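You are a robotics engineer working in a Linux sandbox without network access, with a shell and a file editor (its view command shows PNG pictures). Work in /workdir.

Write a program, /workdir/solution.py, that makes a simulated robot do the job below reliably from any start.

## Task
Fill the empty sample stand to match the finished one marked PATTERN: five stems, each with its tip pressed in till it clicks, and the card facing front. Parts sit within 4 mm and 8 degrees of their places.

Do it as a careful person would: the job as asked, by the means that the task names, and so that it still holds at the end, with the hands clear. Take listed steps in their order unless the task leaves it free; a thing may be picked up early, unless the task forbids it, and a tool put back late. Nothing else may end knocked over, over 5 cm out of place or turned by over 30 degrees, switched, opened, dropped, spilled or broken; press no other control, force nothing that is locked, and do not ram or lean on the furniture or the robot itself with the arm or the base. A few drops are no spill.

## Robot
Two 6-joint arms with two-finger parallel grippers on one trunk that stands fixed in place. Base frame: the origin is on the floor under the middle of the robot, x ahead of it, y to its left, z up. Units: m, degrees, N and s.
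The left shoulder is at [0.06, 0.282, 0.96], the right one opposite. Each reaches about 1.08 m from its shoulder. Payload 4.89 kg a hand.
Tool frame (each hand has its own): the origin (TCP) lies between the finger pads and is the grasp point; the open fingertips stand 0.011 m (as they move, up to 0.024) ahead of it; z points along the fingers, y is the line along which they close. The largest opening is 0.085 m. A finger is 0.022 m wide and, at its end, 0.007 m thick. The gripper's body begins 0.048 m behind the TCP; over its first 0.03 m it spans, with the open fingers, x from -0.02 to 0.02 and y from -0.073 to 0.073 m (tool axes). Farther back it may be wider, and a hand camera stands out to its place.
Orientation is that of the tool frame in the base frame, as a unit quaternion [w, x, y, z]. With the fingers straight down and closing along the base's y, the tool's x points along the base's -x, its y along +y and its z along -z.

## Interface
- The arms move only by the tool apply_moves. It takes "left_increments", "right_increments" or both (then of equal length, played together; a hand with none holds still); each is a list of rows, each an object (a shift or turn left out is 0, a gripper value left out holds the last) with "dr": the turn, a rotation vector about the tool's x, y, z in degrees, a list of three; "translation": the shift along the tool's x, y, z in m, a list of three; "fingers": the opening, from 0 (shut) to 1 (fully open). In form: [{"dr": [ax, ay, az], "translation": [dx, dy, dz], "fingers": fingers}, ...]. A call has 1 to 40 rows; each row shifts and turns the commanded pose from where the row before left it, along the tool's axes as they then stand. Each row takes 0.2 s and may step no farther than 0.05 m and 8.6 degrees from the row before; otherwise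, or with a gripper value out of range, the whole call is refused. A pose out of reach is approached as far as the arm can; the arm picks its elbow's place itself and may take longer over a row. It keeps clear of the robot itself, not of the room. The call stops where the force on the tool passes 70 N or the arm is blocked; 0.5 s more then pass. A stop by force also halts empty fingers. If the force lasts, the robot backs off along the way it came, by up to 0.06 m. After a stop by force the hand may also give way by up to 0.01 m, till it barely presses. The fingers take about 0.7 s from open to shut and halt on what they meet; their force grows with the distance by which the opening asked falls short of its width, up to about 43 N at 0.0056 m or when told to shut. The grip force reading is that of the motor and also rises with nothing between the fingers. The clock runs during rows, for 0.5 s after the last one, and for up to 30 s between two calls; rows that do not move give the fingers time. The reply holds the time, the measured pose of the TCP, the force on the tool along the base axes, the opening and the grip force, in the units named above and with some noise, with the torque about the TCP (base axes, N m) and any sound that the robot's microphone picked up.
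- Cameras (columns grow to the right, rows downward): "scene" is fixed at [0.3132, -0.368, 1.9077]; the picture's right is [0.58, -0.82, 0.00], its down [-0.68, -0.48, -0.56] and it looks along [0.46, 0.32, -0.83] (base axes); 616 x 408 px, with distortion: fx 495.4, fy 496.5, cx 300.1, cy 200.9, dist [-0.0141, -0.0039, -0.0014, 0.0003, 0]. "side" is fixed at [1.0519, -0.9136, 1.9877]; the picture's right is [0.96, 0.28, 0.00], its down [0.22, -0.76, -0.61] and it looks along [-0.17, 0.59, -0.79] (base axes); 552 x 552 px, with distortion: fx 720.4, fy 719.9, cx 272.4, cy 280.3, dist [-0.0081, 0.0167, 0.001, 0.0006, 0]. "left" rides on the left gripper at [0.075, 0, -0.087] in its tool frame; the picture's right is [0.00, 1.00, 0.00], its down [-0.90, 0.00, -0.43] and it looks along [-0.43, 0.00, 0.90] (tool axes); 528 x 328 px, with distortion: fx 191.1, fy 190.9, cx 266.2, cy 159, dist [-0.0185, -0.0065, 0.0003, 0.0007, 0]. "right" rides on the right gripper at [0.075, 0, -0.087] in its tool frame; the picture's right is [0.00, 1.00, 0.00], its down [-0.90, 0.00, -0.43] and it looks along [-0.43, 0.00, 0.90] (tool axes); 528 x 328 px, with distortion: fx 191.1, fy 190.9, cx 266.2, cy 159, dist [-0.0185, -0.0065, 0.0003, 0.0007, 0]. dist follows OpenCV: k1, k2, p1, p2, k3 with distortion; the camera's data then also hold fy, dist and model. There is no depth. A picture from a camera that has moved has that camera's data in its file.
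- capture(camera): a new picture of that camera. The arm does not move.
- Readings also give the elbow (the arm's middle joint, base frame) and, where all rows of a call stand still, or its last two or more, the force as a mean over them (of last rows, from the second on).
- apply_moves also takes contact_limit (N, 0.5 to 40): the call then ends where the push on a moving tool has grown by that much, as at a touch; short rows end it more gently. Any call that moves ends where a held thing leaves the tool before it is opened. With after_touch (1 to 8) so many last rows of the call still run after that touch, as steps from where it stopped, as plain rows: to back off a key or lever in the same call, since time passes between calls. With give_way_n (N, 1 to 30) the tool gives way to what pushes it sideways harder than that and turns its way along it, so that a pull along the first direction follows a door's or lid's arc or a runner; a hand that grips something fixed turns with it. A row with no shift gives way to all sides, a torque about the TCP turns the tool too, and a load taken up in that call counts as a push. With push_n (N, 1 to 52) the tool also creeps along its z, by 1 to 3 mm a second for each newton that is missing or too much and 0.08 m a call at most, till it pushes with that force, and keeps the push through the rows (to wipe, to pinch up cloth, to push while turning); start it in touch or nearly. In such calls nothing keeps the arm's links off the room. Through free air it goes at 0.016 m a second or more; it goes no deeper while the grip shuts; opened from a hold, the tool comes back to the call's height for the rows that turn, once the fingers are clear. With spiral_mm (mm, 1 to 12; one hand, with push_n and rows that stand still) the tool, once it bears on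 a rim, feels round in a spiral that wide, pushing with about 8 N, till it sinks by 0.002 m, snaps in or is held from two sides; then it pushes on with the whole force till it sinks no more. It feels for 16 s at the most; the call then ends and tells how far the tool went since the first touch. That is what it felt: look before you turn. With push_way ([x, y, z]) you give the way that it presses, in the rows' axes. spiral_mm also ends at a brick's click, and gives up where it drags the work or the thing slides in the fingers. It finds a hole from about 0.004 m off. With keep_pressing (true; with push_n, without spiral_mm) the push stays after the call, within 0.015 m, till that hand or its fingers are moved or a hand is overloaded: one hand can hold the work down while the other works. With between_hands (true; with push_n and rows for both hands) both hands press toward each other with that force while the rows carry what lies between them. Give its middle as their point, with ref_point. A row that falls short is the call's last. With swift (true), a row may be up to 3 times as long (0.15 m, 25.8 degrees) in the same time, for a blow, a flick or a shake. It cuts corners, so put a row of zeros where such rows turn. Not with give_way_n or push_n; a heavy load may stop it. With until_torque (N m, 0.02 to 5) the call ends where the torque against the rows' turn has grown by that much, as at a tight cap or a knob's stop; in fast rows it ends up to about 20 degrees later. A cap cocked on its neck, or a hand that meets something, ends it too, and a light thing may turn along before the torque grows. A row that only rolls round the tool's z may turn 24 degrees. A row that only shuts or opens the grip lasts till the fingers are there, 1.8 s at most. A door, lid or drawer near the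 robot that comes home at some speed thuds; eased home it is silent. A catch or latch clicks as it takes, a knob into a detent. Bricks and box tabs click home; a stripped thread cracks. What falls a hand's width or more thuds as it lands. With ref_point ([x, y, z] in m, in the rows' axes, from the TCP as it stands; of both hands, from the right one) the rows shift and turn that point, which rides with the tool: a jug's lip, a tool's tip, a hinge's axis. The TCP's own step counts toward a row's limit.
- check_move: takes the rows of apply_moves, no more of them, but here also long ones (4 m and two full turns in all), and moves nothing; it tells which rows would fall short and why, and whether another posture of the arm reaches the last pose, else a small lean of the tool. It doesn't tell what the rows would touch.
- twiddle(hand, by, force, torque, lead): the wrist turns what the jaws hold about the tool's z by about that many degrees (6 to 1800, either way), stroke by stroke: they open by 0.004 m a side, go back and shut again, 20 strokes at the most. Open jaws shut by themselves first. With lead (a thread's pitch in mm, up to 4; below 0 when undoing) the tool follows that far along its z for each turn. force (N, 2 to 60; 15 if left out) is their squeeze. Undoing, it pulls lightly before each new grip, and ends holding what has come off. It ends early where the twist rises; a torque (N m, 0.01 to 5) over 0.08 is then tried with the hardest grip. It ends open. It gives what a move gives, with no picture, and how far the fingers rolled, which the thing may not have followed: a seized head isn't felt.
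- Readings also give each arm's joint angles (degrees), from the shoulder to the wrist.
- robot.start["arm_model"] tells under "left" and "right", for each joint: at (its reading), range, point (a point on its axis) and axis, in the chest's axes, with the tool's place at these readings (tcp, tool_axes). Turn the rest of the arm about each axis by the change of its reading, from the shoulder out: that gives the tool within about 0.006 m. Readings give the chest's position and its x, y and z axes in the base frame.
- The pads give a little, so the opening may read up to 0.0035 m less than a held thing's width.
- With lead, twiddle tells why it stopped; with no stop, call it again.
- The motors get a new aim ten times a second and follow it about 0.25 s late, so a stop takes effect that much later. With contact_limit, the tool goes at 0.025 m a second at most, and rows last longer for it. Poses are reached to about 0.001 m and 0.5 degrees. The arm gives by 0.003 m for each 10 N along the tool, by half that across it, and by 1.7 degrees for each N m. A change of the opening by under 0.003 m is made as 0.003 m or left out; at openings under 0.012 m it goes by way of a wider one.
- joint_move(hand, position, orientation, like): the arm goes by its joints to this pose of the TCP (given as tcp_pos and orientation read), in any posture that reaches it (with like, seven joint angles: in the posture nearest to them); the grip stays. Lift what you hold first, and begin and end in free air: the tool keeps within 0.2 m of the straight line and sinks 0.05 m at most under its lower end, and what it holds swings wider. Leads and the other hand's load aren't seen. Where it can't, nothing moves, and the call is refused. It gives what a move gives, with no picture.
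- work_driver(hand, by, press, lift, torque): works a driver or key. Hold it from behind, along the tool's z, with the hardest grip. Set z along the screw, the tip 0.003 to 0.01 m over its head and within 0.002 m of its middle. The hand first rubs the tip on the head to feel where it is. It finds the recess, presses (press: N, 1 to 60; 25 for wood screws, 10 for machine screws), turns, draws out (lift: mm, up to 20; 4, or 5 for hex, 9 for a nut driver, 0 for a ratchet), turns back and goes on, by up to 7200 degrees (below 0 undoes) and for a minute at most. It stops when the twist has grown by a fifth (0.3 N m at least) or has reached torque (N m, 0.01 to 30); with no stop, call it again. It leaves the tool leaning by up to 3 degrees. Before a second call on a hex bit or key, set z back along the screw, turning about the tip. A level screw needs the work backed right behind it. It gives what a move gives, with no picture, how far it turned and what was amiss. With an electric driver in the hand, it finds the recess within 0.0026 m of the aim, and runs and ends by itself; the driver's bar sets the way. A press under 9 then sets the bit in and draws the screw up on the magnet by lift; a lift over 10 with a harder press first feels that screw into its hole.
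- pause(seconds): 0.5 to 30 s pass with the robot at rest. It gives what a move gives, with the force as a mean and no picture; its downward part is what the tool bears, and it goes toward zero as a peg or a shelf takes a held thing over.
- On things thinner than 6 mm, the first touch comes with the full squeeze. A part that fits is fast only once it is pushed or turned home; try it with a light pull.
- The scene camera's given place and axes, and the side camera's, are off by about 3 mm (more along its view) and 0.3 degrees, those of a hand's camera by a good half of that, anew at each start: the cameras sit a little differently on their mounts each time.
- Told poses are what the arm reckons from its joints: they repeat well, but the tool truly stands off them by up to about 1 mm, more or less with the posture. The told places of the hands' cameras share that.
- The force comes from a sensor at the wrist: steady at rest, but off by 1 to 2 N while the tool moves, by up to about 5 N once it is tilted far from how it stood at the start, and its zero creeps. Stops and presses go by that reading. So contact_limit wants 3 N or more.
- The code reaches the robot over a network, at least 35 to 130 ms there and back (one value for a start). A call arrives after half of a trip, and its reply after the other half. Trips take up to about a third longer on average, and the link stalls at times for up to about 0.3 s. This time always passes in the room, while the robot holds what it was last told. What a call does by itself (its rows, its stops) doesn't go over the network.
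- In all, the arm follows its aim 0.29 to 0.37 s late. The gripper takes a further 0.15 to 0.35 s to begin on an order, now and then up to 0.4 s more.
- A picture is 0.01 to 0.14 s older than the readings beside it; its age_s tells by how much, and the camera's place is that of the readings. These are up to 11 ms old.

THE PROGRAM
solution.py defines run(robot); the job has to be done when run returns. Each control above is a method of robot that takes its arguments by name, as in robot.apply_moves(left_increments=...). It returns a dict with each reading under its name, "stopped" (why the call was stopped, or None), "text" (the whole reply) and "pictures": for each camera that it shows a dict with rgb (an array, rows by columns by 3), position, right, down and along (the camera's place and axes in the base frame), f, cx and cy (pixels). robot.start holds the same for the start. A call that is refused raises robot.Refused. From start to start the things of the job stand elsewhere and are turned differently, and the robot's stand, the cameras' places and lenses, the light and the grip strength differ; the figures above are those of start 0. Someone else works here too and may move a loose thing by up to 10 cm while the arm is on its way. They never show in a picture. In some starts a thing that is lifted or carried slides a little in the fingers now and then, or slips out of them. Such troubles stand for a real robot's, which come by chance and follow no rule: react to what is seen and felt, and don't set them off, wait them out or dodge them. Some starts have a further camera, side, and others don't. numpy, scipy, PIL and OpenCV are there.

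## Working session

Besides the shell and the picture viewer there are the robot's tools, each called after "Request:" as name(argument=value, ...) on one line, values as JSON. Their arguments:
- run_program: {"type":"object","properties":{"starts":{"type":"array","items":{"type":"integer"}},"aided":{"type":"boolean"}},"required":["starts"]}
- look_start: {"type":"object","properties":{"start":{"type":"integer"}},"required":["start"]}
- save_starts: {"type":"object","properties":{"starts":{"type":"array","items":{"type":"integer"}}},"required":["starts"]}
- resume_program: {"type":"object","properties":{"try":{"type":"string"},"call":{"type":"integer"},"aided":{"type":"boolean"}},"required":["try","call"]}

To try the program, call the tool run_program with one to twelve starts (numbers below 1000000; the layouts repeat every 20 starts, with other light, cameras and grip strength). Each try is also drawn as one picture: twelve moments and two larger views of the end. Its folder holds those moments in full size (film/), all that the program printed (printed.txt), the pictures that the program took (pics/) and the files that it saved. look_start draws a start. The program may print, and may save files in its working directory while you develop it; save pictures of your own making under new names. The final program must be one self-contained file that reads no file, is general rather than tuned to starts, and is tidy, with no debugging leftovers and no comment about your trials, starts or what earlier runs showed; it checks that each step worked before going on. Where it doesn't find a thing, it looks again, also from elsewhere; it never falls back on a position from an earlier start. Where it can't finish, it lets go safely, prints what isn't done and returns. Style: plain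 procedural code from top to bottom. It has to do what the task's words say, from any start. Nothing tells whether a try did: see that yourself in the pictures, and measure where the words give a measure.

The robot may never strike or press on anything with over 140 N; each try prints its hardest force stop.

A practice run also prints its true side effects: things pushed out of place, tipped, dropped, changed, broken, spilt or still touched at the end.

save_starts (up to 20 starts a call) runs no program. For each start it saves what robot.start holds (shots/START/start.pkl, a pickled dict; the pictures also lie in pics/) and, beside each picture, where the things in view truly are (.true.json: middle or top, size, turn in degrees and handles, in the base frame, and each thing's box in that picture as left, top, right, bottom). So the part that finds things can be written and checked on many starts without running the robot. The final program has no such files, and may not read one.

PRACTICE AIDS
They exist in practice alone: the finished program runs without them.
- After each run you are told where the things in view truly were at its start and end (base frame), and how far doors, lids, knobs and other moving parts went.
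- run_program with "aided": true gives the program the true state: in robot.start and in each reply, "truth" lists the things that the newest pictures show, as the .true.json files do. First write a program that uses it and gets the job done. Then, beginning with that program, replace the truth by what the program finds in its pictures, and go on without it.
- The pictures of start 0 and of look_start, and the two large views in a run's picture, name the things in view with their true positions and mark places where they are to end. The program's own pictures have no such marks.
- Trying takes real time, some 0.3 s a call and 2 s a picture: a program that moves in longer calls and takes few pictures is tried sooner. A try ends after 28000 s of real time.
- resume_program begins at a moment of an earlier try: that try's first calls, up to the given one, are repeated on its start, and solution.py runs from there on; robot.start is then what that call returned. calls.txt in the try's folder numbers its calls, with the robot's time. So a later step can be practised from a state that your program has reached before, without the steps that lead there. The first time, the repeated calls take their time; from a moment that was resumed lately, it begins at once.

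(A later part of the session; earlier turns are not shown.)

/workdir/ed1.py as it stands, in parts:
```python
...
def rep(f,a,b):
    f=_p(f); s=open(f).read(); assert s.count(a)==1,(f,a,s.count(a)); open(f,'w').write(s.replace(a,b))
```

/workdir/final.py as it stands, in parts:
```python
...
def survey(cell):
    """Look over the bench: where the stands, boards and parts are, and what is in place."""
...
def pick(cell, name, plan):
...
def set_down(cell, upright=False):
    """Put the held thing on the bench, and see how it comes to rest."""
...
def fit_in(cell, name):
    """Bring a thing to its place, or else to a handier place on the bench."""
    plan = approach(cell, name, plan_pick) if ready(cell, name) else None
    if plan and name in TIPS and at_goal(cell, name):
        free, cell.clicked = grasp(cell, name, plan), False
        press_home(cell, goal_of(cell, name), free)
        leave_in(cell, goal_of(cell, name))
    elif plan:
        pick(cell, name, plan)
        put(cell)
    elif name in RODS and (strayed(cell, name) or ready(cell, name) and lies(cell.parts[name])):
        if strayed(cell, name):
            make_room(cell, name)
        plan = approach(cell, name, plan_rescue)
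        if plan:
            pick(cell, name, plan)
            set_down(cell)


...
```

```bash
cd /workdir && sed -n 308,420p src/p5.py; cat ed1.py; cat fin.py; cat mk.sh; cat src/dev.py
```

```text
    if not shut + EMPTY < width < plan.width - 0.005:
        cell.misses += [middle_of(name, found)] if found else []
        set_fingers(cell, hand, plan.width)
        raise Setback(f"the fingers did not get hold of the {name}")
    cell.held = SimpleNamespace(name=name, hand=hand, shut=shut, grip=plan.grip, planned=plan.grip)
    if plan.aside.any():
        move(cell, hand, shifted(cell.aim[hand], plan.aside + 0.002 * UP), step=0.002)
    return free


def pick(cell, name, plan):
    free = grasp(cell, name, plan)
    if name == "card":
        cell.card_in = None
    for step, risen in ((0.009, 0.009), (0.007, 0.016), (0.009, 0.025)):
        rise(cell, plan.hand, step)
        note("lift", load(cell, plan.hand) - free, opening(cell, plan.hand) * 1000)
        if name in TIPS and load(cell, plan.hand) < free - 2.1:
            rise(cell, plan.hand, 0.0005 - risen)
            release(cell)
            raise Setback(f"the {name} sticks in its board")


# ---------------------------------------------------------------- putting down

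OFFSETS = grid(span(0.0072, 0.0004), span(0.0048, 0.0004), [0])


def release(cell):
    hand, cell.held = cell.held.hand, None
    set_fingers(cell, hand, max(opening(cell, hand) + 0.012, 0.022))


def set_down(cell, upright=False):
    """Put the held thing on the bench, and see how it comes to rest."""
    name, hand, (pose, point) = cell.held.name, cell.held.hand, plan_lay(cell, upright)
    park(cell, OTHER[hand])
    travel(cell, hand, shifted(pose, 0.05 * UP), prisms=obstacles(cell))
    feel_down(cell, hand, 0.058)
    rise(cell, hand, 0.0007 if upright else 0.001)
    release(cell)
    rise(cell, hand, 0.02)
    cell.patches.append(point)
    found = dict(inspect(cell, point)).get(name)
    if found and found.score > FAIR:
        remember(cell, name, found)


def nudged(pose, numbers):
    return pose[0] + numbers[:3], turn(numbers[3:6]) @ pose[1]


def sight_goal(cell, pics, turned):
    """Measure the held thing's goal in the two hands' pictures.

    Returns it, and the shift that brings the watching camera into register with the holder's."""
    name = cell.held.name
    if name in TIPS:
        stem, steps = stem_for(cell, name), span(0.005, 0.001)
        seat, axes = goal_of(cell, name, turned)
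        shifts = grid(steps, steps, [0])
        colours = np.mean([match([pic], stem, seat - TIP_SEAT + shifts, UP) for pic in pics], 0)
        best = np.argmax(colours + edge_scores(pics, rod_bodies(stem, seat - TIP_SEAT, UP), shifts))
        goal, score, spread = (seat + shifts[best], axes), colours[best], (0.5, 0.5, 0.01)
        bodies = rod_bodies(stem, goal[0] - TIP_SEAT, UP)
    else:
        base = cell.card_to if name == "card" else "stand"
        cell.spots[base], score = fit_spot(cell, pics, base, cell.spots[base], 0.004)
        goal, spread = goal_of(cell, name, turned), (0.2, 0.2, 0.5)
        bodies = bodies_of(cell, base, cell.spots[base])
        if name in STEMS:
            bodies = [holes(cell, "stand", lathe((18.8, 9.9), at=SOCKETS[cell.sockets[stem], :2] * 1000))
                      for stem in STEMS if not done(cell, stem) and abs(cell.sockets[stem] - cell.sockets[name]) < 2]
        elif base == "stand":
            bodies += [body for part in RODS if done(cell, part)
                       for body in rod_bodies(part, goal_of(cell, part)[0], UP)]
    bodies = [local(goal, body) for body in bodies]

    def model(numbers, pic):
        return [carry(nudged(goal, numbers), body) + numbers[6:] * (pic is pics[1]) for body in bodies]

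    reaches, contrast = ((4, 3, 2, 1.5), 0.3) if name == "card" else ((3, 2, 1.5, 1.5), 0.04)
    numbers, _ = fit(pics, model, np.zeros(9), (0.002, 0.002, 0.001, *spread, 0.001, 0.001, 0.001), reaches, contrast)
    note("goal", name, score, _, numbers[:3] * 1000, numbers[3:6], numbers[6:] * 1000)
    draw("goal", pics, lambda pic: model(numbers, pic), goal[0])
    if score < 0.15:
        raise Setback(f"the place for the {name} is no longer where it was")
    return (goal[0] + numbers[:3], turn(UP, numbers[5]) @ goal[1]), numbers[6:]


def sight_held(cell, own, others):
    """Measure the held thing's pose in the hand.  Returns how far that moves its foot.

    own are the holding hand's pictures, others the changes that the watching hand sees."""
    name, planned, pads_centre = cell.held.name, cell.held.planned, np.array([0, 0, 0.019])
    steps = span(0.016, 0.0016) if name == "card" else span(0.009, 0.001)
    shifts, trials = grid(steps, [0], steps), []
    for angle in span(40, 4) if name == "card" else span(24, 8):
        swung = turn([0, 1, 0], angle)
        trial = pads_centre + swung @ (planned[0] - pads_centre), swung @ planned[1]
        scores = -0.012 * min(abs(angle), 24) - 0.25 * ((shifts / steps[-1]) ** 2).sum(1)
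        for views, weight in ((own, 1), (others, 0.5)):
            for view in views:
                pose, moves = compose(view.holder, trial), shifts @ view.holder[1].T
                scores += weight * edge_scores([view], [carry(pose, body) for body in SHAPES[name]], moves) / len(views)
                if views is others and name == "card":
                    scores += 2 * card_borders(view, pose, moves) / len(views)
                elif views is others:
                    covered = cover_scores(view, name, pose, moves) / (40 if name in TIPS else 200)
                    scores += 0.6 * np.tanh(covered) / len(views)
        trials.append((scores.max(), shifted(trial, shifts[scores.argmax()])))
    score, trial = max(trials, key=lambda entry: entry[0])
    if score < (0.7 if name in STEMS else 0.35):
import re
def _p(f): return f'/workdir/src/{f}.py' if '.' not in f else f
def sub(f,a,b,new):
    f=_p(f); s=open(f).read(); i=s.index(a); j=s.index(b,i) if b else len(s); open(f,'w').write(s[:i]+new+s[j:])
def rep(f,a,b):
    f=_p(f); s=open(f).read(); assert s.count(a)==1,(f,a,s.count(a)); open(f,'w').write(s.replace(a,b))
# builds the final solution.py: the pieces without their note()/draw() statements
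import ast,re
src=''.join(open(f'src/p{i}.py').read() for i in range(1,6)); L=src.split('\n'); drop=set()
def dev(n): return isinstance(n,ast.Expr) and isinstance(n.value,ast.Call) and getattr(n.value.func,'id','') in('note','draw')
for n in ast.walk(ast.parse(src)):
    if dev(n): drop|=set(range(n.lineno-1,n.end_lineno))
out='\n'.join(l for i,l in enumerate(L) if i not in drop)
out=re.sub(r'\n{2,}(# -----)',r'\n\n\n\1',out).rstrip()+'\n'
t=ast.parse(out); open('final.py','w').write(out)
for i,l in enumerate(out.split('\n'),1):
    if len(l)>120 or l!=l.rstrip(): print('LONG',i,len(l),l.strip()[:60])
names={n.id for n in ast.walk(t) if isinstance(n,ast.Name) and isinstance(n.ctx,ast.Load)}
for f in t.body:
    if isinstance(f,ast.FunctionDef):
        if f.name not in names and f.name!='run': print('unused function',f.name)
        ld={n.id for n in ast.walk(f) if isinstance(n,ast.Name) and isinstance(n.ctx,ast.Load)}
        st={n.id for n in ast.walk(f) if isinstance(n,ast.Name) and isinstance(n.ctx,ast.Store)}|{a.arg for n in ast.walk(f) if isinstance(n,ast.arguments) for a in n.args}
        if st-ld-{'_'}: print('unused in',f.name,st-ld-{'_'})
    elif isinstance(f,ast.Assign):
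        for n in ast.walk(f.targets[0]):
            if isinstance(n,ast.Name) and n.id not in names: print('unused const',n.id)
print(len(out.split('\n')),'lines')
cd /workdir; cat src/p1.py src/p2.py src/p3.py src/p4.py src/p5.py src/dev.py > solution.py; python3 -c "import ast;ast.parse(open(\"solution.py\").read())"; wc -l solution.py


# ================= development wrapper
import sys,pickle,time,traceback
NOTES=[]; SKETCH=[]
def _f(x):
    if isinstance(x,(float,np.floating)): return '%.3f'%x if abs(x)<1 else '%.1f'%x
    if isinstance(x,(list,tuple,np.ndarray)): return '['+' '.join(_f(v) for v in x)+']'
    return str(x)
def note(*a): NOTES.append('%d '%(len(REC.log)-1)+' '.join(_f(x) for x in a))
_note=note
def note(*a):
    _note(*a)
    if a[0]=='SETBACK' and sum('SETBACK' in n for n in NOTES)>=SETBACKS: raise Enough
def draw(tag,pics,model,at): pass
LIMIT=1300; SETBACKS=12; DROP=0; CARDDROP=0
def slim(d):
    if not isinstance(d,dict): return d
    return {**d,'text':d.get('text','')[-300:],'pictures':{c:{k:v for k,v in p.items() if k!='rgb'} for c,p in (d.get('pictures') or {}).items()}}
class Enough(BaseException): pass
class Rec:
    Refused=None
    def __init__(s,r):
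        s.r=r; s.Refused=r.Refused; s.log=[]; s.truth={}; s.held=None; s.dropped=[]; s.rng=np.random.default_rng(int(r.start["pictures"]["left"]["rgb"].sum())); s.start=s.strip(r.start); s.log.append(('start',{},r.start))
    def strip(s,d):
        t=d.get('truth')
        if t:
            for x in (t.get('things') if isinstance(t,dict) else t): s.truth[x['name']]=x
        return {k:v for k,v in d.items() if k!='truth'}
    def call(s,n,k):
        if type(s.r).__name__=='Fake' or n!='apply_moves' or not(DROP or CARDDROP): return getattr(s.r,n)(**k)
        held=sys._getframe(2).f_locals['cell'].held; key=[a for a in k if a.endswith('increments')][0]
        if held is not s.held:
            s.held=held; s.wait=-1
            if held and s.rng.random()<(CARDDROP if held.name=='card' else DROP)*0.5**s.dropped.count(held.name): s.wait=s.rng.choice([1,3,4,4,4,4,4,5,6,7])
        if held and key.startswith(held.hand) and len(k)==1 and not any('fingers' in r for r in k[key]):
            s.wait-=1
            if s.wait==-1:
                s.dropped.append(held.name); note('INJECT',held.name); m=s.rng.integers(1,len(k[key])+1)
                d=s.r.apply_moves(**{key:k[key][:m]+[{'fingers':0.3}]+[{}]*(2 if m<36 else 0)} if m<40 else {key:[{'fingers':0.3}]})
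                d=s.r.apply_moves(**{key:[{'fingers':0},{}]}); return {**d,'stopped':'injected'}
        return s.r.apply_moves(**k)
    def __getattr__(s,n):
        def f(**k):
            if len(s.log)>LIMIT: raise Enough
            try: d=s.call(n,k)
            except s.Refused as e:
                s.log.append((n,k,str(e))); raise
            s.log.append((n,k,d))
            if d.get('heard') and d['heard']!='snap': note('HEARD',d['heard'])
            return s.strip(d)
        return f
WALL=0.6; WALLED=[]; _put=put
def put(cell):
    name,hand=cell.held.name,cell.held.hand
    if not WALL or name=='card' or name in WALLED or REC.rng.random()>(WALL if name in TIPS else 0): return _put(cell)
    WALLED.append(name); rng=REC.rng; st=on_bench(cell.spots['stand']); prisms=obstacles(cell); grip=cell.held.grip
    thing=carry(grip,np.vstack(SHAPES[name])); shape=np.vstack([hand_points(0.012),thing])
    for k in range(400):
        point=carry(st,[-0.035-RODS[name].length/2-0.008-k/8000,rng.uniform(-.1,.1),0]); az=rng.uniform(-180,180)
        axis=tool(az,0)@grip[1][:,2]; axes=turn(swing(axis,direction(bearing(axis),RODS[name].lie)))@tool(az,0)
        if name in TIPS: axes=tool(cell.spots['stand'][2],rng.uniform(0,50),rng.choice([-1,1])*rng.uniform(25,45)) if k%2 else tool(az,0); axis=axes@grip[1][:,2]
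        middle=axes@(thing.min(0)+thing.max(0))/2; pose=point-np.r_[middle[:2],(shape@axes[2]).min()],axes
        if abs(np.sin(np.radians(bearing(axis)-cell.spots['stand'][2])))>0.5 and axis[2]<0.9 and min(clearance(hand,pose,hand_points(0.03),prisms),distance(carry(pose,thing),prisms).min())>0.006: break
    else: return _put(cell)
    park(cell,OTHER[hand]); travel(cell,hand,shifted(pose,0.03*UP),prisms=prisms); feel_down(cell,hand,0.028); release(cell); rise(cell,hand,0.03)
    if not travel(cell,hand,(point+0.1*UP,tool(cell.spots['stand'][2],0)),0.008): raise Setback('WALL no reach')
    take(cell,hand)
    t=[v for k,v in REC.truth.items() if k.split()[0]==name.split()[0] and ('sample' in k or name in TIPS) and name!='flocked tip' or k=='large '+name][0]; c=local(st,t['centre'])
    a=(carry(st,[c[0]-0.032,c[1]+rng.uniform(-.008,.008),0.0262]),tool(cell.spots['stand'][2],0))
    if clearance(hand,a,hand_points(0.008),prisms)>0.002:
        travel(cell,hand,a); b=local(st,a[0]); b[0]=-0.035-0.011-2*RODS[name].radii.max()-0.001
        move(cell,hand,(carry(st,b),a[1]),step=0.003,touch=3); move(cell,hand,shifted(cell.aim[hand],-0.004*st[1][:,0])); rise(cell,hand,0.03)
    raise Setback('WALL '+name)
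SKEW=0; SKEWED=[]; _leave=leave_in
def leave_in(cell,goal):
    if not SKEW or cell.held.name!='card': return _leave(cell,goal)
    hand=cell.held.hand; rng=REC.rng
    if len(SKEWED)%3:
        by=rng.choice([-1,1])*rng.uniform(.002,.006); note('INJECT skew',by*1000)
        rise(cell,hand,0.014); move(cell,hand,shifted(cell.aim[hand],by*goal[1][:,1])); feel_down(cell,hand,0.012)
    SKEWED.append(1); _leave(cell,goal)
    if len(SKEWED)<SKEW: cell.card_level=False; cell.tries['card']=len(SKEWED)%2
_run=run
def run(robot):
    global REC
    REC=Rec(robot); t=time.time(); c=time.process_time()
    try: _run(REC)
    except Enough: pass
    except Exception: note(traceback.format_exc()); raise
    finally:
        note('END real',time.time()-t,'cpu',time.process_time()-c,'sim',[d['time_s'] for n,k,d in REC.log if isinstance(d,dict) and 'time_s' in d][-1])
        if type(robot).__name__!='Fake': pickle.dump([(n,k,slim(d)) for n,k,d in REC.log],open('log.pkl','wb')); open('notes.txt','w').write('\n'.join(NOTES)+'\n')
```

```bash
cd /workdir && cp -r src src_old14 && python3 - <<'E'
from ed1 import *
rep('p5','''            pick(cell, name, plan)
            set_down(cell)


def work''','''            pick(cell, name, plan)
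            set_down(cell)
            if not plan.handy:
                survey(cell)


def work''')
rep('p5','''    """Bring a thing to its place, or else to a handier place on the bench."""''','''    """Bring a thing to its place, or else to a handier place on the bench.

    A tight grip may shove what stands beside the part, so the bench is surveyed after it."""''')
E
python3 fin.py && cp final.py final_v3.py && cp final.py solution.py && diff final_v2.py final_v3.py
```

```text
2159 lines
278c278
<         if cell.held and opening(cell, cell.held.hand) < EMPTY:
---
>         if cell.held and opening(cell, cell.held.hand) < cell.held.shut + EMPTY:
1217,1218c1217,1220
<     """A way to take a thing: the hand's pose, the thing's pose in the shut hand, and the opening before."""
<     return SimpleNamespace(pose=pose, grip=grip, width=width, endwise=endwise, hand=None, handy=True)
---
>     """A way to take a thing: the hand's pose, the thing's pose in the shut hand, and the opening before.
> 
>     Next to a wall the hand comes down a little "aside" and slides in from there."""
>     return SimpleNamespace(pose=pose, grip=grip, width=width, endwise=endwise, aside=np.zeros(3), hand=None, handy=True)
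1376,1381c1378,1389
<         if 2 - cost > merit:
<             plan = lying_grip(cell, name, height, tilt, skew, flip, slide)
<             room = clearance(hand, plan.pose, hand_points(plan.width), around(height))
<             if room > least and 400 * min(room, 0.005) - cost > merit:
<                 best, merit = plan, 400 * min(room, 0.005) - cost
<                 best.hand, best.handy = hand, room > 0.002 and not plan.endwise
---
>         if 2 - cost <= merit:
>             continue
>         plan = lying_grip(cell, name, height, tilt, skew, flip, slide)
>         room = clearance(hand, plan.pose, hand_points(plan.width), around(height))
>         if room <= least:
>             continue
>         for away in (0, 0.006, -0.006) if room < 0.004 else (0,):
>             aside = away * np.cross(plan.pose[1][:, 1], UP)
>             gap = clearance(hand, shifted(plan.pose, aside), hand_points(plan.width), around(height))
>             worth = 400 * min(gap, 0.005) - cost - 80 * abs(away)
>             if worth > merit:
>                 best, merit = altered(plan, hand=hand, aside=aside, handy=room > 0.002 and not plan.endwise), worth
1703,1705c1711,1716
<     """Go down round a thing and shut the fingers.  Returns the force reading of the free hand."""
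<     hand = plan.hand
<     high = shifted(plan.pose, (cell.aim[hand][0][2] - plan.pose[0][2]) * UP)
---
>     """Go down round a thing and shut the fingers.  Returns the force reading of the free hand.
> 
>     For a grip by the ends, the fingertips stay on the ground so as not to ride over a point, and
>     they shut only a little under the part's length, since a harder squeeze may flip it."""
>     hand, entry, shut = plan.hand, shifted(plan.pose, plan.aside), plan.width - 0.013 if plan.endwise else 0
>     high = shifted(entry, (cell.aim[hand][0][2] - entry[0][2]) * UP)
1708c1719
<     down = [within_reach(hand, pose) for pose in poses_between(hand, high, shifted(plan.pose, 0.008 * UP), 0.01)]
---
>     down = [within_reach(hand, pose) for pose in poses_between(hand, high, shifted(entry, 0.008 * UP), 0.01)]
1713c1724
<     if touched or plan.endwise:
---
>     if touched != plan.endwise:
1715,1716c1726,1729
<     width = set_fingers(cell, hand, 0) if short < 0.003 else 0
<     if not EMPTY < width < plan.width - 0.005:
---
>     if plan.aside.any() and short < 0.003:
>         move(cell, hand, shifted(cell.aim[hand], -plan.aside), step=0.002, touch=6)
>     width = set_fingers(cell, hand, shut) if short < 0.003 else 0
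>     if not shut + EMPTY < width < plan.width - 0.005:
1720c1733,1735
<     cell.held = SimpleNamespace(name=name, hand=hand, grip=plan.grip, planned=plan.grip)
---
>     cell.held = SimpleNamespace(name=name, hand=hand, shut=shut, grip=plan.grip, planned=plan.grip)
>     if plan.aside.any():
>         move(cell, hand, shifted(cell.aim[hand], plan.aside + 0.002 * UP), step=0.002)
2056c2071,2073
<     """Bring a thing to its place, or else to a handier place on the bench."""
---
>     """Bring a thing to its place, or else to a handier place on the bench.
> 
>     A tight grip may shove what stands beside the part, so the bench is surveyed after it."""
2071a2089,2090
>             if not plan.handy:
>                 survey(cell)
```

Request:
run_program(starts=[1040,1041,1042,1043,1044,1045,1046,1047,1048,1049])

```text
start 1040: the program ran to its end; ended at 871 s after 427 calls; force stops 0; side effects: none; picture: runs/066_start1040/film.png
truly, at the start (base frame, m): empty sample stand middle [0.857, -0.108, 0.765], turned -82.0 degrees; header card middle [0.906, -0.38, 0.808], turned -90.0 degrees; pink sample stem middle [0.748, 0.11, 0.784], turned -94.0 degrees; white sample stem middle [0.758, 0.249, 0.784], turned -94.0 degrees; blue sample stem middle [0.744, 0.064, 0.784], turned -94.0 degrees; gold sample stem middle [0.755, 0.202, 0.784], turned -94.0 degrees; green sample stem middle [0.751, 0.156, 0.784], turned -94.0 degrees; mascara brush middle [0.938, -0.151, 0.754], turned 152.0 degrees; silicone tip middle [0.76, -0.402, 0.756], turned -20.0 degrees; large flocked tip middle [0.828, -0.464, 0.775], turned 117.0 degrees; steel ball tip middle [0.831, -0.38, 0.771], turned -90.0 degrees; lip brush middle [0.769, -0.099,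 0.754], turned -172.0 degrees; stem board middle [0.751, 0.156, 0.756], turned -94.0 degrees; tip board middle [0.866, -0.38, 0.765], turned -90.0 degrees; flocked tip middle [0.763, 0.529, 0.757], turned -67.0 degrees; pattern stand middle [0.9, 0.186, 0.803], turned -89.0 degrees
truly, at the end (base frame, m): empty sample stand middle [0.857, -0.108, 0.765], turned -82.0 degrees; header card middle [0.878, -0.105, 0.813], turned -81.0 degrees; pink sample stem middle [0.831, -0.026, 0.785], turned -130.0 degrees; white sample stem middle [0.838, -0.068, 0.785], turned -101.0 degrees; blue sample stem middle [0.843, -0.11, 0.785], turned -100.0 degrees; gold sample stem middle [0.849, -0.151, 0.785], turned -101.0 degrees; green sample stem middle [0.856, -0.193, 0.785], turned -100.0 degrees; mascara brush middle [0.831, -0.026, 0.824], turned -150.0 degrees; silicone tip middle [0.838, -0.068, 0.821], turned -159.0 degrees; large flocked tip middle [0.843, -0.11, 0.822], turned 168.0 degrees; steel ball tip middle [0.849, -0.151, 0.819], turned -36.0 degrees; lip brush middle [0.856, -0.193, 0.824], turned 163.0 degrees; tip tray middle [0.795, 0.519, 0.757], turned 0.0 degrees; mobile phone middle [0.8, 0.6, 0.754], turned -87.0 degrees
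truly, parts that move: right press trigger slides from 0 (shut) to 3 (open) mm: -0 at the start, -0 to -0 on the way, -0 at the end; staking pin slides from 0 (shut) to 6 (open) mm: -0 at the start, -0 to -0 on the way, -0 at the end
The stand matches the pattern.

start 1041: the program ran to its end; ended at 981 s after 462 calls; force stops 0; side effects: none; picture: runs/066_start1041/film.png
truly, at the start (base frame, m): empty sample stand middle [0.9, -0.026, 0.765], turned -91.0 degrees; header card middle [0.907, -0.28, 0.808], turned -91.0 degrees; pink sample stem middle [0.76, 0.177, 0.784], turned -83.0 degrees; white sample stem middle [0.742, 0.315, 0.784], turned -83.0 degrees; blue sample stem middle [0.765, 0.131, 0.784], turned -83.0 degrees; gold sample stem middle [0.748, 0.269, 0.784], turned -83.0 degrees; green sample stem middle [0.754, 0.223, 0.784], turned -83.0 degrees; mascara brush middle [0.945, -0.347, 0.754], turned -42.0 degrees; silicone tip middle [0.835, -0.456, 0.756], turned -117.0 degrees; large flocked tip middle [0.832, -0.321, 0.774], turned -91.0 degrees; steel ball tip middle [0.832, -0.279, 0.771], turned -91.0 degrees; lip brush middle [0.813, -0.127, 0.754], turned -156.0 degrees; stem board middle [0.754, 0.223, 0.756], turned -83.0 degrees; pattern stand middle [0.893, 0.244, 0.803], turned -92.0 degrees
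truly, at the end (base frame, m): empty sample stand middle [0.9, -0.025, 0.765], turned -91.0 degrees; header card middle [0.922, -0.025, 0.813], turned -90.0 degrees; pink sample stem middle [0.887, 0.059, 0.785], turned -136.0 degrees; white sample stem middle [0.887, 0.016, 0.785], turned -99.0 degrees; blue sample stem middle [0.886, -0.026, 0.785], turned -98.0 degrees; gold sample stem middle [0.886, -0.068, 0.785], turned -102.0 degrees; green sample stem middle [0.885, -0.11, 0.785], turned -98.0 degrees; mascara brush middle [0.887, 0.059, 0.824], turned 72.0 degrees; silicone tip middle [0.887, 0.017, 0.821], turned -134.0 degrees; large flocked tip middle [0.886, -0.026, 0.822], turned -47.0 degrees; steel ball tip middle [0.886, -0.068, 0.819], turned -46.0 degrees; lip brush middle [0.885, -0.11, 0.824], turned -113.0 degrees; tip tray middle [0.795, 0.619, 0.757], turned 0.0 degrees
truly, parts that move: right press trigger slides from 0 (shut) to 3 (open) mm: -0 at the start, -0 to -0 on the way, -0 at the end; staking pin slides from 0 (shut) to 6 (open) mm: -0 at the start, -0 to -0 on the way, -0 at the end
The stand matches the pattern.

start 1042: the program ran to its end; ended at 712 s after 383 calls; force stops 0; side effects: none; picture: runs/066_start1042/film.png
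truly, at the start (base frame, m): empty sample stand middle [0.699, -0.033, 0.765], turned -85.0 degrees; header card middle [0.706, -0.28, 0.808], turned -90.0 degrees; pink sample stem middle [0.553, 0.172, 0.784], turned -88.0 degrees; white sample stem middle [0.548, 0.311, 0.784], turned -88.0 degrees; blue sample stem middle [0.554, 0.126, 0.784], turned -88.0 degrees; gold sample stem middle [0.549, 0.264, 0.784], turned -88.0 degrees; green sample stem middle [0.551, 0.218, 0.784], turned -88.0 degrees; mascara brush middle [0.517, -0.076, 0.754], turned -149.0 degrees; silicone tip middle [0.631, -0.364, 0.773], turned -90.0 degrees; steel ball tip middle [0.631, -0.28, 0.771], turned -90.0 degrees; lip brush middle [0.686, -0.463, 0.754], turned -78.0 degrees; pattern stand middle [0.69, 0.247, 0.803], turned -90.0 degrees; applicator wand middle [0.809, 0.436, 0.763], turned 179.0 degrees; applicator wand middle [0.833, 0.438, 0.763], turned -176.0 degrees; applicator wand middle [0.869, 0.413, 0.763], turned -175.0 degrees; parts tray middle [0.85, 0.44, 0.762], turned -88.0 degrees
truly, at the end (base frame, m): empty sample stand middle [0.699, -0.033, 0.765], turned -85.0 degrees; header card middle [0.724, -0.03, 0.813], turned -85.0 degrees; pink sample stem middle [0.679, 0.049, 0.785], turned -130.0 degrees; white sample stem middle [0.681, 0.008, 0.785], turned -99.0 degrees; blue sample stem middle [0.685, -0.034, 0.785], turned -98.0 degrees; gold sample stem middle [0.688, -0.076, 0.785], turned -100.0 degrees; green sample stem middle [0.692, -0.118, 0.785], turned -99.0 degrees; mascara brush middle [0.679, 0.049, 0.824], turned -114.0 degrees; silicone tip middle [0.681, 0.008, 0.821], turned -40.0 degrees; large flocked tip middle [0.685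, -0.034, 0.822], turned -40.0 degrees; steel ball tip middle [0.688, -0.076, 0.819], turned -40.0 degrees; lip brush middle [0.692, -0.118, 0.824], turned -108.0 degrees; tip tray middle [0.595, 0.619, 0.757], turned 0.0 degrees; mobile phone middle [0.6, 0.7, 0.754], turned -87.0 degrees; stem board middle [0.551, 0.218, 0.756], turned -88.0 degrees; tip board middle [0.666, -0.28, 0.765], turned -90.0 degrees
truly, parts that move: right press trigger slides from 0 (shut) to 3 (open) mm: -0 at the start, -0 to -0 on the way, -0 at the end; staking pin slides from 0 (shut) to 6 (open) mm: -0 at the start, -0 to -0 on the way, -0 at the end
The stand matches the pattern.

start 1043: the program ran to its end; ended at 1064 s after 583 calls; force stops 0; side effects: none; picture: runs/066_start1043/film.png
truly, at the start (base frame, m): empty sample stand middle [0.78, 0.044, 0.765], turned -89.0 degrees; header card middle [0.803, -0.208, 0.808], turned -86.0 degrees; pink sample stem middle [0.675, 0.247, 0.784], turned -93.0 degrees; white sample stem middle [0.682, 0.385, 0.784], turned -93.0 degrees; blue sample stem middle [0.672, 0.201, 0.784], turned -93.0 degrees; gold sample stem middle [0.679, 0.339, 0.784], turned -93.0 degrees; green sample stem middle [0.677, 0.293, 0.784], turned -93.0 degrees; mascara brush middle [0.673, -0.395, 0.754], turned -170.0 degrees; silicone tip middle [0.598, -0.371, 0.756], turned -123.0 degrees; large flocked tip middle [0.732, -0.255, 0.774], turned -86.0 degrees; steel ball tip middle [0.729, -0.213, 0.771], turned -86.0 degrees; lip brush middle [0.688, 0.146, 0.754], turned -85.0 degrees; stem board middle [0.677, 0.293, 0.756], turned -93.0 degrees; tip board middle [0.764, -0.211, 0.765], turned -86.0 degrees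; pattern stand middle [0.795, 0.33, 0.803], turned -98.0 degrees
truly, at the end (base frame, m): empty sample stand middle [0.782, 0.043, 0.765], turned -90.0 degrees; header card middle [0.805, 0.043, 0.813], turned -90.0 degrees; pink sample stem middle [0.768, 0.126, 0.785], turned -135.0 degrees; white sample stem middle [0.768, 0.085, 0.785], turned -107.0 degrees; blue sample stem middle [0.768, 0.042, 0.785], turned -106.0 degrees; gold sample stem middle [0.769, 0.001, 0.785], turned -107.0 degrees; green sample stem middle [0.769, -0.041, 0.785], turned -109.0 degrees; mascara brush middle [0.768, 0.126, 0.824], turned -63.0 degrees; silicone tip middle [0.768, 0.085, 0.821], turned -132.0 degrees; large flocked tip middle [0.768, 0.042, 0.822], turned -40.0 degrees; steel ball tip middle [0.769, 0.001, 0.819], turned -40.0 degrees; lip brush middle [0.769, -0.041, 0.824], turned -113.0 degrees; tip tray middle [0.695, 0.669, 0.757], turned 0.0 degrees; stem board middle [0.677, 0.293, 0.756], turned -93.0 degrees; flocked tip middle [0.738, 0.658, 0.757], turned -75.0 degrees; flocked tip middle [0.734, 0.667, 0.757], turned -81.0 degrees
truly, parts that move: right press trigger slides from 0 (shut) to 3 (open) mm: -0 at the start, -0 to -0 on the way, -0 at the end; staking pin slides from 0 (shut) to 6 (open) mm: -0 at the start, -0 to -0 on the way, -0 at the end
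Setback: the mascara brush would not go in
The stand matches the pattern.

start 1044: the program ran to its end; ended at 895 s after 454 calls; force stops 0; side effects: none; picture: runs/066_start1044/film.png
truly, at the start (base frame, m): empty sample stand middle [0.876, 0.028, 0.765], turned -93.0 degrees; header card middle [0.906, -0.23, 0.808], turned -90.0 degrees; pink sample stem middle [0.771, 0.25, 0.784], turned -91.0 degrees; white sample stem middle [0.774, 0.389, 0.784], turned -91.0 degrees; blue sample stem middle [0.77, 0.204, 0.784], turned -91.0 degrees; gold sample stem middle [0.773, 0.343, 0.784], turned -91.0 degrees; green sample stem middle [0.772, 0.297, 0.784], turned -91.0 degrees; mascara brush middle [0.931, -0.12, 0.754], turned -178.0 degrees; silicone tip middle [0.836, -0.441, 0.756], turned -50.0 degrees; large flocked tip middle [0.831, -0.272, 0.774], turned -90.0 degrees; steel ball tip middle [0.831, -0.23, 0.771], turned -90.0 degrees; lip brush middle [0.723, -0.122, 0.754], turned -159.0 degrees; stem board middle [0.772, 0.297, 0.756], turned -91.0 degrees; tip board middle [0.866, -0.23, 0.765], turned -90.0 degrees; pattern stand middle [0.9, 0.31, 0.803], turned -93.0 degrees; flocked tip middle [0.787, 0.653, 0.757], turned -111.0 degrees
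truly, at the end (base frame, m): empty sample stand middle [0.877, 0.029, 0.765], turned -93.0 degrees; header card middle [0.902, 0.027, 0.813], turned -93.0 degrees; pink sample stem middle [0.866, 0.114, 0.785], turned -139.0 degrees; white sample stem middle [0.864, 0.072, 0.785], turned -108.0 degrees; blue sample stem middle [0.862, 0.03, 0.785], turned -109.0 degrees; gold sample stem middle [0.86, -0.012, 0.785], turned -109.0 degrees; green sample stem middle [0.858, -0.055, 0.785], turned -110.0 degrees; mascara brush middle [0.867, 0.114, 0.824], turned -163.0 degrees; silicone tip middle [0.865, 0.072, 0.821], turned -113.0 degrees; large flocked tip middle [0.862, 0.03, 0.822], turned -67.0 degrees; steel ball tip middle [0.86, -0.012, 0.819], turned -48.0 degrees; lip brush middle [0.858, -0.055, 0.824], turned -161.0 degrees; flocked tip middle [0.787, 0.653, 0.757], turned -111.0 degrees
truly, parts that move: staking pin slides from 0 (shut) to 6 (open) mm: -0 at the start, -0 to -0 on the way, -0 at the end; right press trigger slides from 0 (shut) to 3 (open) mm: -0 at the start, -0 to -0 on the way, -0 at the end
The stand matches the pattern.

start 1045: the program ran to its end; ended at 774 s after 372 calls; force stops 0; side effects: none; picture: runs/066_start1045/film.png
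truly, at the start (base frame, m): empty sample stand middle [0.866, -0.124, 0.765], turned -86.0 degrees; header card middle [0.906, -0.38, 0.808], turned -90.0 degrees; pink sample stem middle [0.764, 0.067, 0.784], turned -76.0 degrees; white sample stem middle [0.73, 0.201, 0.784], turned -76.0 degrees; blue sample stem middle [0.775, 0.022, 0.784], turned -76.0 degrees; gold sample stem middle [0.741, 0.157, 0.784], turned -76.0 degrees; green sample stem middle [0.752, 0.112, 0.784], turned -76.0 degrees; mascara brush middle [0.922, -0.56, 0.754], turned -98.0 degrees; silicone tip middle [0.714, -0.433, 0.756], turned 129.0 degrees; large flocked tip middle [0.831, -0.422, 0.774], turned -90.0 degrees; steel ball tip middle [0.831, -0.38, 0.771], turned -90.0 degrees; lip brush middle [0.722, -0.32, 0.754], turned 119.0 degrees; tip board middle [0.866, -0.38, 0.765], turned -90.0 degrees; stem board middle [0.752, 0.112, 0.756], turned -76.0 degrees
truly, at the end (base frame, m): empty sample stand middle [0.865, -0.125, 0.765], turned -86.0 degrees; header card middle [0.887, -0.124, 0.813], turned -86.0 degrees; pink sample stem middle [0.846, -0.042, 0.785], turned -115.0 degrees; white sample stem middle [0.848, -0.084, 0.785], turned -84.0 degrees; blue sample stem middle [0.851, -0.126, 0.785], turned -26.0 degrees; gold sample stem middle [0.853, -0.168, 0.785], turned -86.0 degrees; green sample stem middle [0.856, -0.209, 0.785], turned -86.0 degrees; mascara brush middle [0.846, -0.042, 0.824], turned -156.0 degrees; silicone tip middle [0.848, -0.084, 0.821], turned -125.0 degrees; large flocked tip middle [0.851, -0.126, 0.822], turned -42.0 degrees; steel ball tip middle [0.853, -0.168, 0.819], turned -42.0 degrees; lip brush middle [0.856, -0.21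, 0.824], turned -108.0 degrees; tip tray middle [0.795, 0.519, 0.757], turned 0.0 degrees; mobile phone middle [0.8, 0.6, 0.754], turned -87.0 degrees
truly, parts that move: right press trigger slides from 0 (shut) to 3 (open) mm: -0 at the start, -0 to -0 on the way, -0 at the end; staking pin slides from 0 (shut) to 6 (open) mm: -0 at the start, -0 to -0 on the way, -0 at the end
The stand matches the pattern.

start 1046: the program ran to its end; ended at 699 s after 375 calls; force stops 0; side effects: none; picture: runs/066_start1046/film.png
truly, at the start (base frame, m): empty sample stand middle [0.862, 0.038, 0.765], turned -97.0 degrees; header card middle [0.906, -0.23, 0.808], turned -90.0 degrees; pink sample stem middle [0.781, 0.249, 0.784], turned -90.0 degrees; white sample stem middle [0.781, 0.387, 0.784], turned -90.0 degrees; blue sample stem middle [0.781, 0.202, 0.784], turned -90.0 degrees; gold sample stem middle [0.781, 0.341, 0.784], turned -90.0 degrees; green sample stem middle [0.781, 0.295, 0.784], turned -90.0 degrees; mascara brush middle [0.749, -0.29, 0.754], turned -149.0 degrees; silicone tip middle [0.831, -0.314, 0.773], turned -90.0 degrees; large flocked tip middle [0.831, -0.272, 0.774], turned -90.0 degrees; steel ball tip middle [0.831, -0.23, 0.771], turned -90.0 degrees; lip brush middle [0.749, -0.139, 0.754], turned 114.0 degrees; stem board middle [0.781, 0.295, 0.756], turned -90.0 degrees; pattern stand middle [0.895, 0.337, 0.803], turned -99.0 degrees; tip board middle [0.866, -0.23, 0.765], turned -90.0 degrees
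truly, at the end (base frame, m): empty sample stand middle [0.863, 0.038, 0.765], turned -96.0 degrees; header card middle [0.882, 0.037, 0.813], turned -96.0 degrees; pink sample stem middle [0.859, 0.124, 0.785], turned -141.0 degrees; white sample stem middle [0.854, 0.082, 0.785], turned -111.0 degrees; blue sample stem middle [0.849, 0.04, 0.785], turned -111.0 degrees; gold sample stem middle [0.845, -0.002, 0.785], turned -112.0 degrees; green sample stem middle [0.84, -0.044, 0.785], turned -112.0 degrees; mascara brush middle [0.859, 0.124, 0.824], turned -115.0 degrees; silicone tip middle [0.854, 0.082, 0.821], turned -52.0 degrees; large flocked tip middle [0.849, 0.04, 0.822], turned -52.0 degrees; steel ball tip middle [0.845, -0.002, 0.819], turned -51.0 degrees; lip brush middle [0.84, -0.044, 0.824], turned -118.0 degrees
truly, parts that move: right press trigger slides from 0 (shut) to 3 (open) mm: -0 at the start, -0 to -0 on the way, -0 at the end; staking pin slides from 0 (shut) to 6 (open) mm: -0 at the start, -0 to -0 on the way, -0 at the end
The stand matches the pattern.

start 1047: the program ran to its end; ended at 832 s after 410 calls; force stops 0; side effects: none; picture: runs/066_start1047/film.png
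truly, at the start (base frame, m): empty sample stand middle [0.662, 0.104, 0.765], turned -90.0 degrees; header card middle [0.706, -0.18, 0.808], turned -90.0 degrees; pink sample stem middle [0.565, 0.296, 0.784], turned -90.0 degrees; white sample stem middle [0.565, 0.435, 0.784], turned -90.0 degrees; blue sample stem middle [0.565, 0.25, 0.784], turned -90.0 degrees; gold sample stem middle [0.565, 0.389, 0.784], turned -90.0 degrees; green sample stem middle [0.565, 0.342, 0.784], turned -90.0 degrees; mascara brush middle [0.607, -0.06, 0.754], turned 154.0 degrees; silicone tip middle [0.706, -0.372, 0.756], turned -125.0 degrees; large flocked tip middle [0.631, -0.222, 0.774], turned -90.0 degrees; steel ball tip middle [0.631, -0.18, 0.771], turned -90.0 degrees; lip brush middle [0.571, -0.291, 0.754], turned -88.0 degrees; tip board middle [0.666, -0.18, 0.765], turned -90.0 degrees; stem board middle [0.565, 0.342, 0.756], turned -90.0 degrees; pattern stand middle [0.688, 0.367, 0.803], turned -81.0 degrees; flocked tip middle [0.638, 0.708, 0.757], turned -75.0 degrees
truly, at the end (base frame, m): empty sample stand middle [0.663, 0.103, 0.765], turned -90.0 degrees; header card middle [0.685, 0.103, 0.813], turned -90.0 degrees; pink sample stem middle [0.649, 0.187, 0.785], turned -135.0 degrees; white sample stem middle [0.649, 0.145, 0.785], turned -104.0 degrees; blue sample stem middle [0.649, 0.103, 0.785], turned -105.0 degrees; gold sample stem middle [0.649, 0.061, 0.785], turned -105.0 degrees; green sample stem middle [0.65, 0.02, 0.785], turned -104.0 degrees; mascara brush middle [0.649, 0.187, 0.824], turned -158.0 degrees; silicone tip middle [0.649, 0.145, 0.821], turned 159.0 degrees; large flocked tip middle [0.649, 0.103, 0.822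], turned -45.0 degrees; steel ball tip middle [0.649, 0.061, 0.819], turned -45.0 degrees; lip brush middle [0.65, 0.02, 0.824], turned -161.0 degrees; stem board middle [0.565, 0.342, 0.756], turned -90.0 degrees; tip tray middle [0.595, 0.719, 0.757], turned 0.0 degrees; pattern stand middle [0.688, 0.367, 0.803], turned -81.0 degrees; flocked tip middle [0.638, 0.708, 0.757], turned -75.0 degrees
truly, parts that move: right press trigger slides from 0 (shut) to 3 (open) mm: -0 at the start, -0 to -0 on the way, -0 at the end; staking pin slides from 0 (shut) to 6 (open) mm: -0 at the start, -0 to -0 on the way, -0 at the end
The stand matches the pattern.

start 1048: the program ran to its end; ended at 1082 s after 499 calls; force stops 0; side effects: none; picture: runs/066_start1048/film.png
truly, at the start (base frame, m): empty sample stand middle [0.855, 0.007, 0.765], turned -85.0 degrees; header card middle [0.854, -0.232, 0.808], turned -89.0 degrees; pink sample stem middle [0.717, 0.243, 0.784], turned -91.0 degrees; white sample stem middle [0.718, 0.381, 0.784], turned -91.0 degrees; blue sample stem middle [0.716, 0.197, 0.784], turned -91.0 degrees; gold sample stem middle [0.717, 0.335, 0.784], turned -91.0 degrees; green sample stem middle [0.717, 0.289, 0.784], turned -91.0 degrees; mascara brush middle [0.743, -0.296, 0.754], turned -157.0 degrees; silicone tip middle [0.781, -0.318, 0.773], turned -89.0 degrees; large flocked tip middle [0.78, -0.276, 0.774], turned -89.0 degrees; steel ball tip middle [0.779, -0.234, 0.771], turned -89.0 degrees; lip brush middle [0.89, -0.178, 0.754], turned -118.0 degrees; stem board middle [0.717, 0.289, 0.756], turned -91.0 degrees; tip board middle [0.814, -0.233, 0.765], turned -89.0 degrees; pattern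 stand middle [0.838, 0.284, 0.803], turned -99.0 degrees
truly, at the end (base frame, m): empty sample stand middle [0.856, 0.004, 0.765], turned -87.0 degrees; header card middle [0.878, 0.005, 0.813], turned -87.0 degrees; pink sample stem middle [0.838, 0.088, 0.785], turned -131.0 degrees; white sample stem middle [0.839, 0.045, 0.785], turned -102.0 degrees; blue sample stem middle [0.843, 0.003, 0.785], turned -102.0 degrees; gold sample stem middle [0.845, -0.039, 0.785], turned -73.0 degrees; green sample stem middle [0.847, -0.081, 0.785], turned -102.0 degrees; mascara brush middle [0.838, 0.088, 0.824], turned -65.0 degrees; silicone tip middle [0.839, 0.045, 0.821], turned -31.0 degrees; large flocked tip middle [0.843, 0.003, 0.822], turned -39.0 degrees; lip brush middle [0.847, -0.081, 0.824], turned 101.0 degrees; stem board middle [0.717, 0.289, 0.756], turned -91.0 degrees; tip tray middle [0.745, 0.669, 0.757], turned 0.0 degrees
truly, parts that move: right press trigger slides from 0 (shut) to 3 (open) mm: -0 at the start, -0 to -0 on the way, -0 at the end; staking pin slides from 0 (shut) to 6 (open) mm: -0 at the start, -0 to -0 on the way, -0 at the end
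Setback: the gold stem slipped out of the fingers
The stand matches the pattern.

start 1049: the program ran to its end; ended at 835 s after 413 calls; force stops 0; side effects: none; picture: runs/066_start1049/film.png
truly, at the start (base frame, m): empty sample stand middle [0.763, -0.012, 0.765], turned -83.0 degrees; header card middle [0.806, -0.28, 0.808], turned -90.0 degrees; pink sample stem middle [0.666, 0.195, 0.784], turned -79.0 degrees; white sample stem middle [0.639, 0.331, 0.784], turned -79.0 degrees; blue sample stem middle [0.675, 0.149, 0.784], turned -79.0 degrees; gold sample stem middle [0.648, 0.285, 0.784], turned -79.0 degrees; green sample stem middle [0.657, 0.24, 0.784], turned -79.0 degrees; mascara brush middle [0.655, 0.011, 0.754], turned 132.0 degrees; silicone tip middle [0.694, -0.44, 0.756], turned 35.0 degrees; large flocked tip middle [0.668, -0.385, 0.755], turned -144.0 degrees; steel ball tip middle [0.731, -0.28, 0.771], turned -90.0 degrees; lip brush middle [0.653, -0.317, 0.754], turned -146.0 degrees; stem board middle [0.657, 0.24, 0.756], turned -79.0 degrees; pattern stand middle [0.787, 0.283, 0.803], turned -95.0 degrees; flocked tip middle [0.673, 0.596, 0.757], turned -97.0 degrees; flocked tip middle [0.654, 0.607, 0.757], turned -71.0 degrees
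truly, at the end (base frame, m): empty sample stand middle [0.763, -0.013, 0.765], turned -83.0 degrees; header card middle [0.788, -0.01, 0.813], turned -83.0 degrees; pink sample stem middle [0.738, 0.069, 0.785], turned -115.0 degrees; white sample stem middle [0.744, 0.027, 0.785], turned -86.0 degrees; blue sample stem middle [0.749, -0.015, 0.785], turned -86.0 degrees; gold sample stem middle [0.755, -0.057, 0.785], turned -85.0 degrees; green sample stem middle [0.76, -0.098, 0.785], turned -85.0 degrees; mascara brush middle [0.738, 0.069, 0.824], turned -152.0 degrees; silicone tip middle [0.744, 0.027, 0.821], turned -149.0 degrees; large flocked tip middle [0.749, -0.015, 0.822], turned -148.0 degrees; steel ball tip middle [0.755, -0.057, 0.819], turned -38.0 degrees; lip brush middle [0.76, -0.098, 0.824], turned -59.0 degrees; tip tray middle [0.695, 0.619, 0.757], turned 0.0 degrees; flocked tip middle [0.738, 0.608, 0.757], turned -75.0 degrees; mobile phone middle [0.7, 0.7, 0.754], turned -87.0 degrees; stem board middle [0.657, 0.239, 0.756], turned -79.0 degrees
truly, parts that move: right press trigger slides from 0 (shut) to 3 (open) mm: -0 at the start, -0 to -0 on the way, -0 at the end; staking pin slides from 0 (shut) to 6 (open) mm: -0 at the start, -0 to -0 on the way, -0 at the end
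The stand matches the pattern.
```

```bash
cd /workdir && cat chk46.py; ls runs/066_start1048 runs/066_start1048/film; cat runs/066_start1048/printed.txt
```

```text
import numpy as np
# stand(x,y,yaw), card(x,y,z,yaw), five stems, five tips
D={1010:[(.699,-.056,-87),(.721,-.054,.813,-87),[(.681,.027),(.683,-.014),(.686,-.057),(.687,-.099),(.69,-.141)]],
1011:[(.884,.02,-76),(.906,.025,.813,-76),[(.851,.099),(.861,.058),(.871,.017),(.881,-.024),(.891,-.065)]],
1012:[(.769,-.098,-97),(.793,-.1,.813,-97),[(.766,-.013),(.76,-.054),(.754,-.096),(.749,-.137),(.744,-.179)]],
1013:[(.803,-.083,-79),(.825,-.079,.813,-79),[(.773,-.003),(.782,-.044),(.79,-.086),(.798,-.127),(.806,-.168)]],
1014:[(.847,.084,-80),(.872,.089,.813,-80),[(.818,.165),(.826,.124),(.833,.081),(.841,.041),(.849,-.001)]],
1015:[(.684,-.082,-101),(.707,-.088,.813,-101),[(.686,.003),(.678,-.039),(.67,-.08),(.662,-.121),(.653,-.162)]],
1016:[(.8,-.067,-72),(.823,-.059,.813,-72),[(.761,.009),(.774,-.031),(.786,-.071),(.799,-.111),(.812,-.151)]],
1017:[(.849,.046,-77),(.87,.051,.813,-77),[(.816,.125),(.826,.084),(.835,.044),(.844,.002),(.853,-.039)]],
1018:[(.856,-.116,-105),(.881,-.122,.813,-105),[(.864,-.031),(.853,-.072),(.843,-.113),(.832,-.153),(.821,-.193)]],
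1019:[(.791,-.073,-96),(.813,-.075,.813,-96),[(.786,.012),(.782,-.03),(.777,-.072),(.773,-.114),(.769,-.155)]]}
for k,(s,c,st) in D.items():
    a=np.radians(s[2]+90); R=np.array([[np.cos(a),-np.sin(a)],[np.sin(a),np.cos(a)]])
    e=((np.array(c[:2])-s[:2])@R-[.022,0])*1000
    w=max(np.linalg.norm((np.array(p)-s[:2])@R-[-.014,.042*(2-i)]) for i,p in enumerate(st))*1000
    print(k,'card',e.round(1),'worst stem %.1f'%w)
runs/066_start1048:
calls.txt
film
film.png
pics
printed.txt
solution.py

runs/066_start1048/film:
00_0s.png
01_30s.png
02_82s.png
03_106s.png
04_165s.png
05_226s.png
06_335s.png
07_426s.png
08_603s.png
09_750s.png
10_978s.png
11_1082s.png
Setback: the gold stem slipped out of the fingers
The stand matches the pattern.
```

View /workdir/runs/066_start1048/film.png

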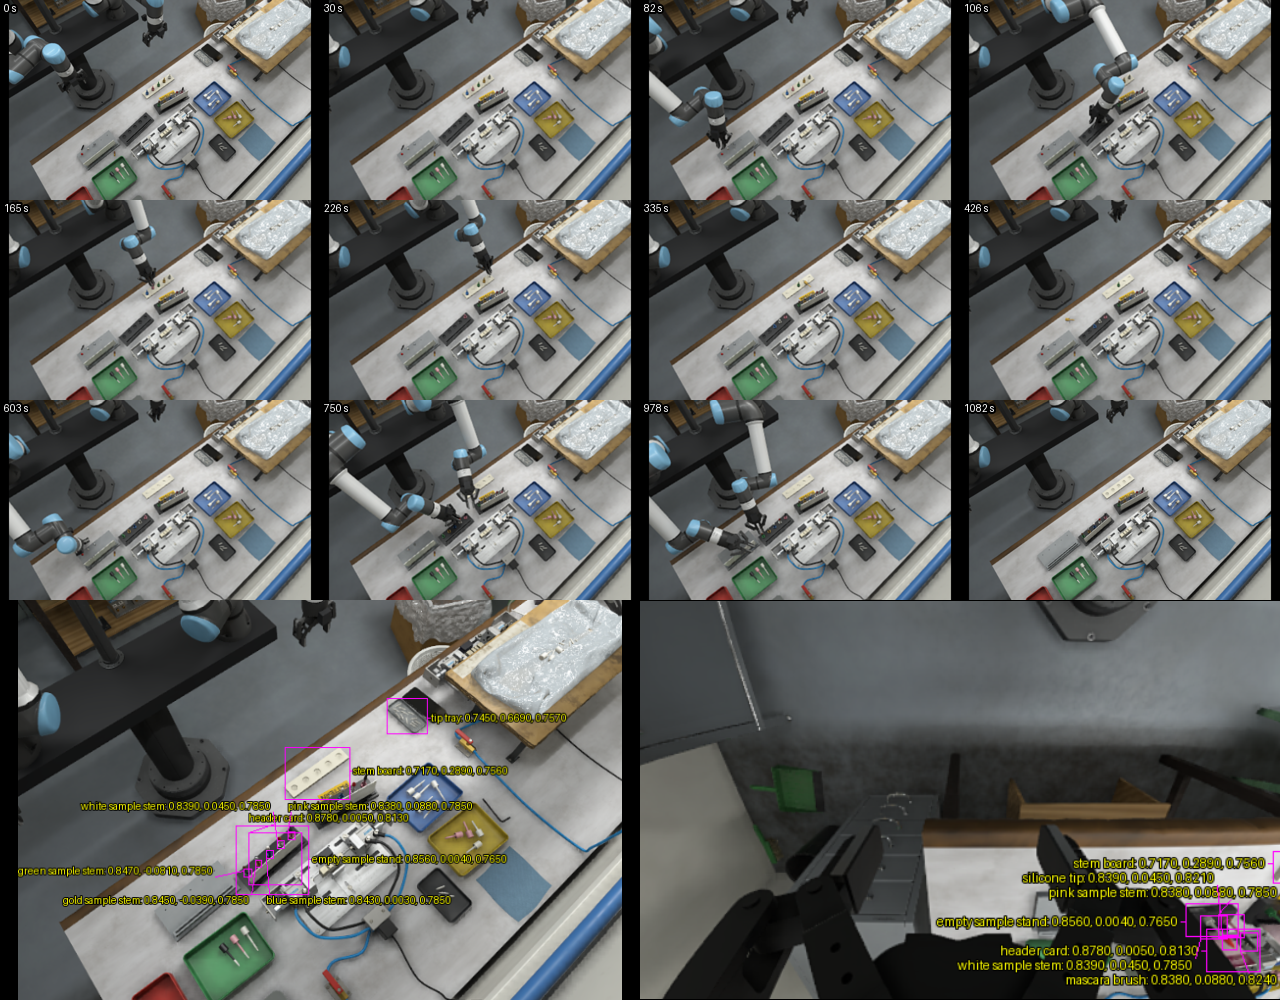

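```bash
cd /workdir && ls runs/066_start1048/pics | tail -30; python3 - <<'E'
import glob,cv2,numpy as np
fs=sorted(glob.glob('runs/066_start1048/pics/*.png'))
print(len(fs)); 
ims=[cv2.imread(f) for f in fs[-8:]]
print(fs[-8:])
ims=[cv2.resize(i,(792,492),interpolation=cv2.INTER_CUBIC) for i in ims]
cv2.imwrite('v/a.png',np.vstack([np.hstack(ims[i:i+2]) for i in range(0,8,2)]))
E
```

```text
517_right.json
517_right.png
518_left.json
518_left.png
520_right.json
520_right.png
521_left.json
521_left.png
523_right.json
523_right.png
524_left.json
524_left.png
529_left.json
529_left.png
533_left.json
533_left.png
535_left.json
535_left.png
537_left.json
537_left.png
539_left.json
539_left.png
542_right.json
542_right.png
544_right.json
544_right.png
546_right.json
546_right.png
548_right.json
548_right.png
145
['runs/066_start1048/pics/533_left.png', 'runs/066_start1048/pics/535_left.png', 'runs/066_start1048/pics/537_left.png', 'runs/066_start1048/pics/539_left.png', 'runs/066_start1048/pics/542_right.png', 'runs/066_start1048/pics/544_right.png', 'runs/066_start1048/pics/546_right.png', 'runs/066_start1048/pics/548_right.png']
```

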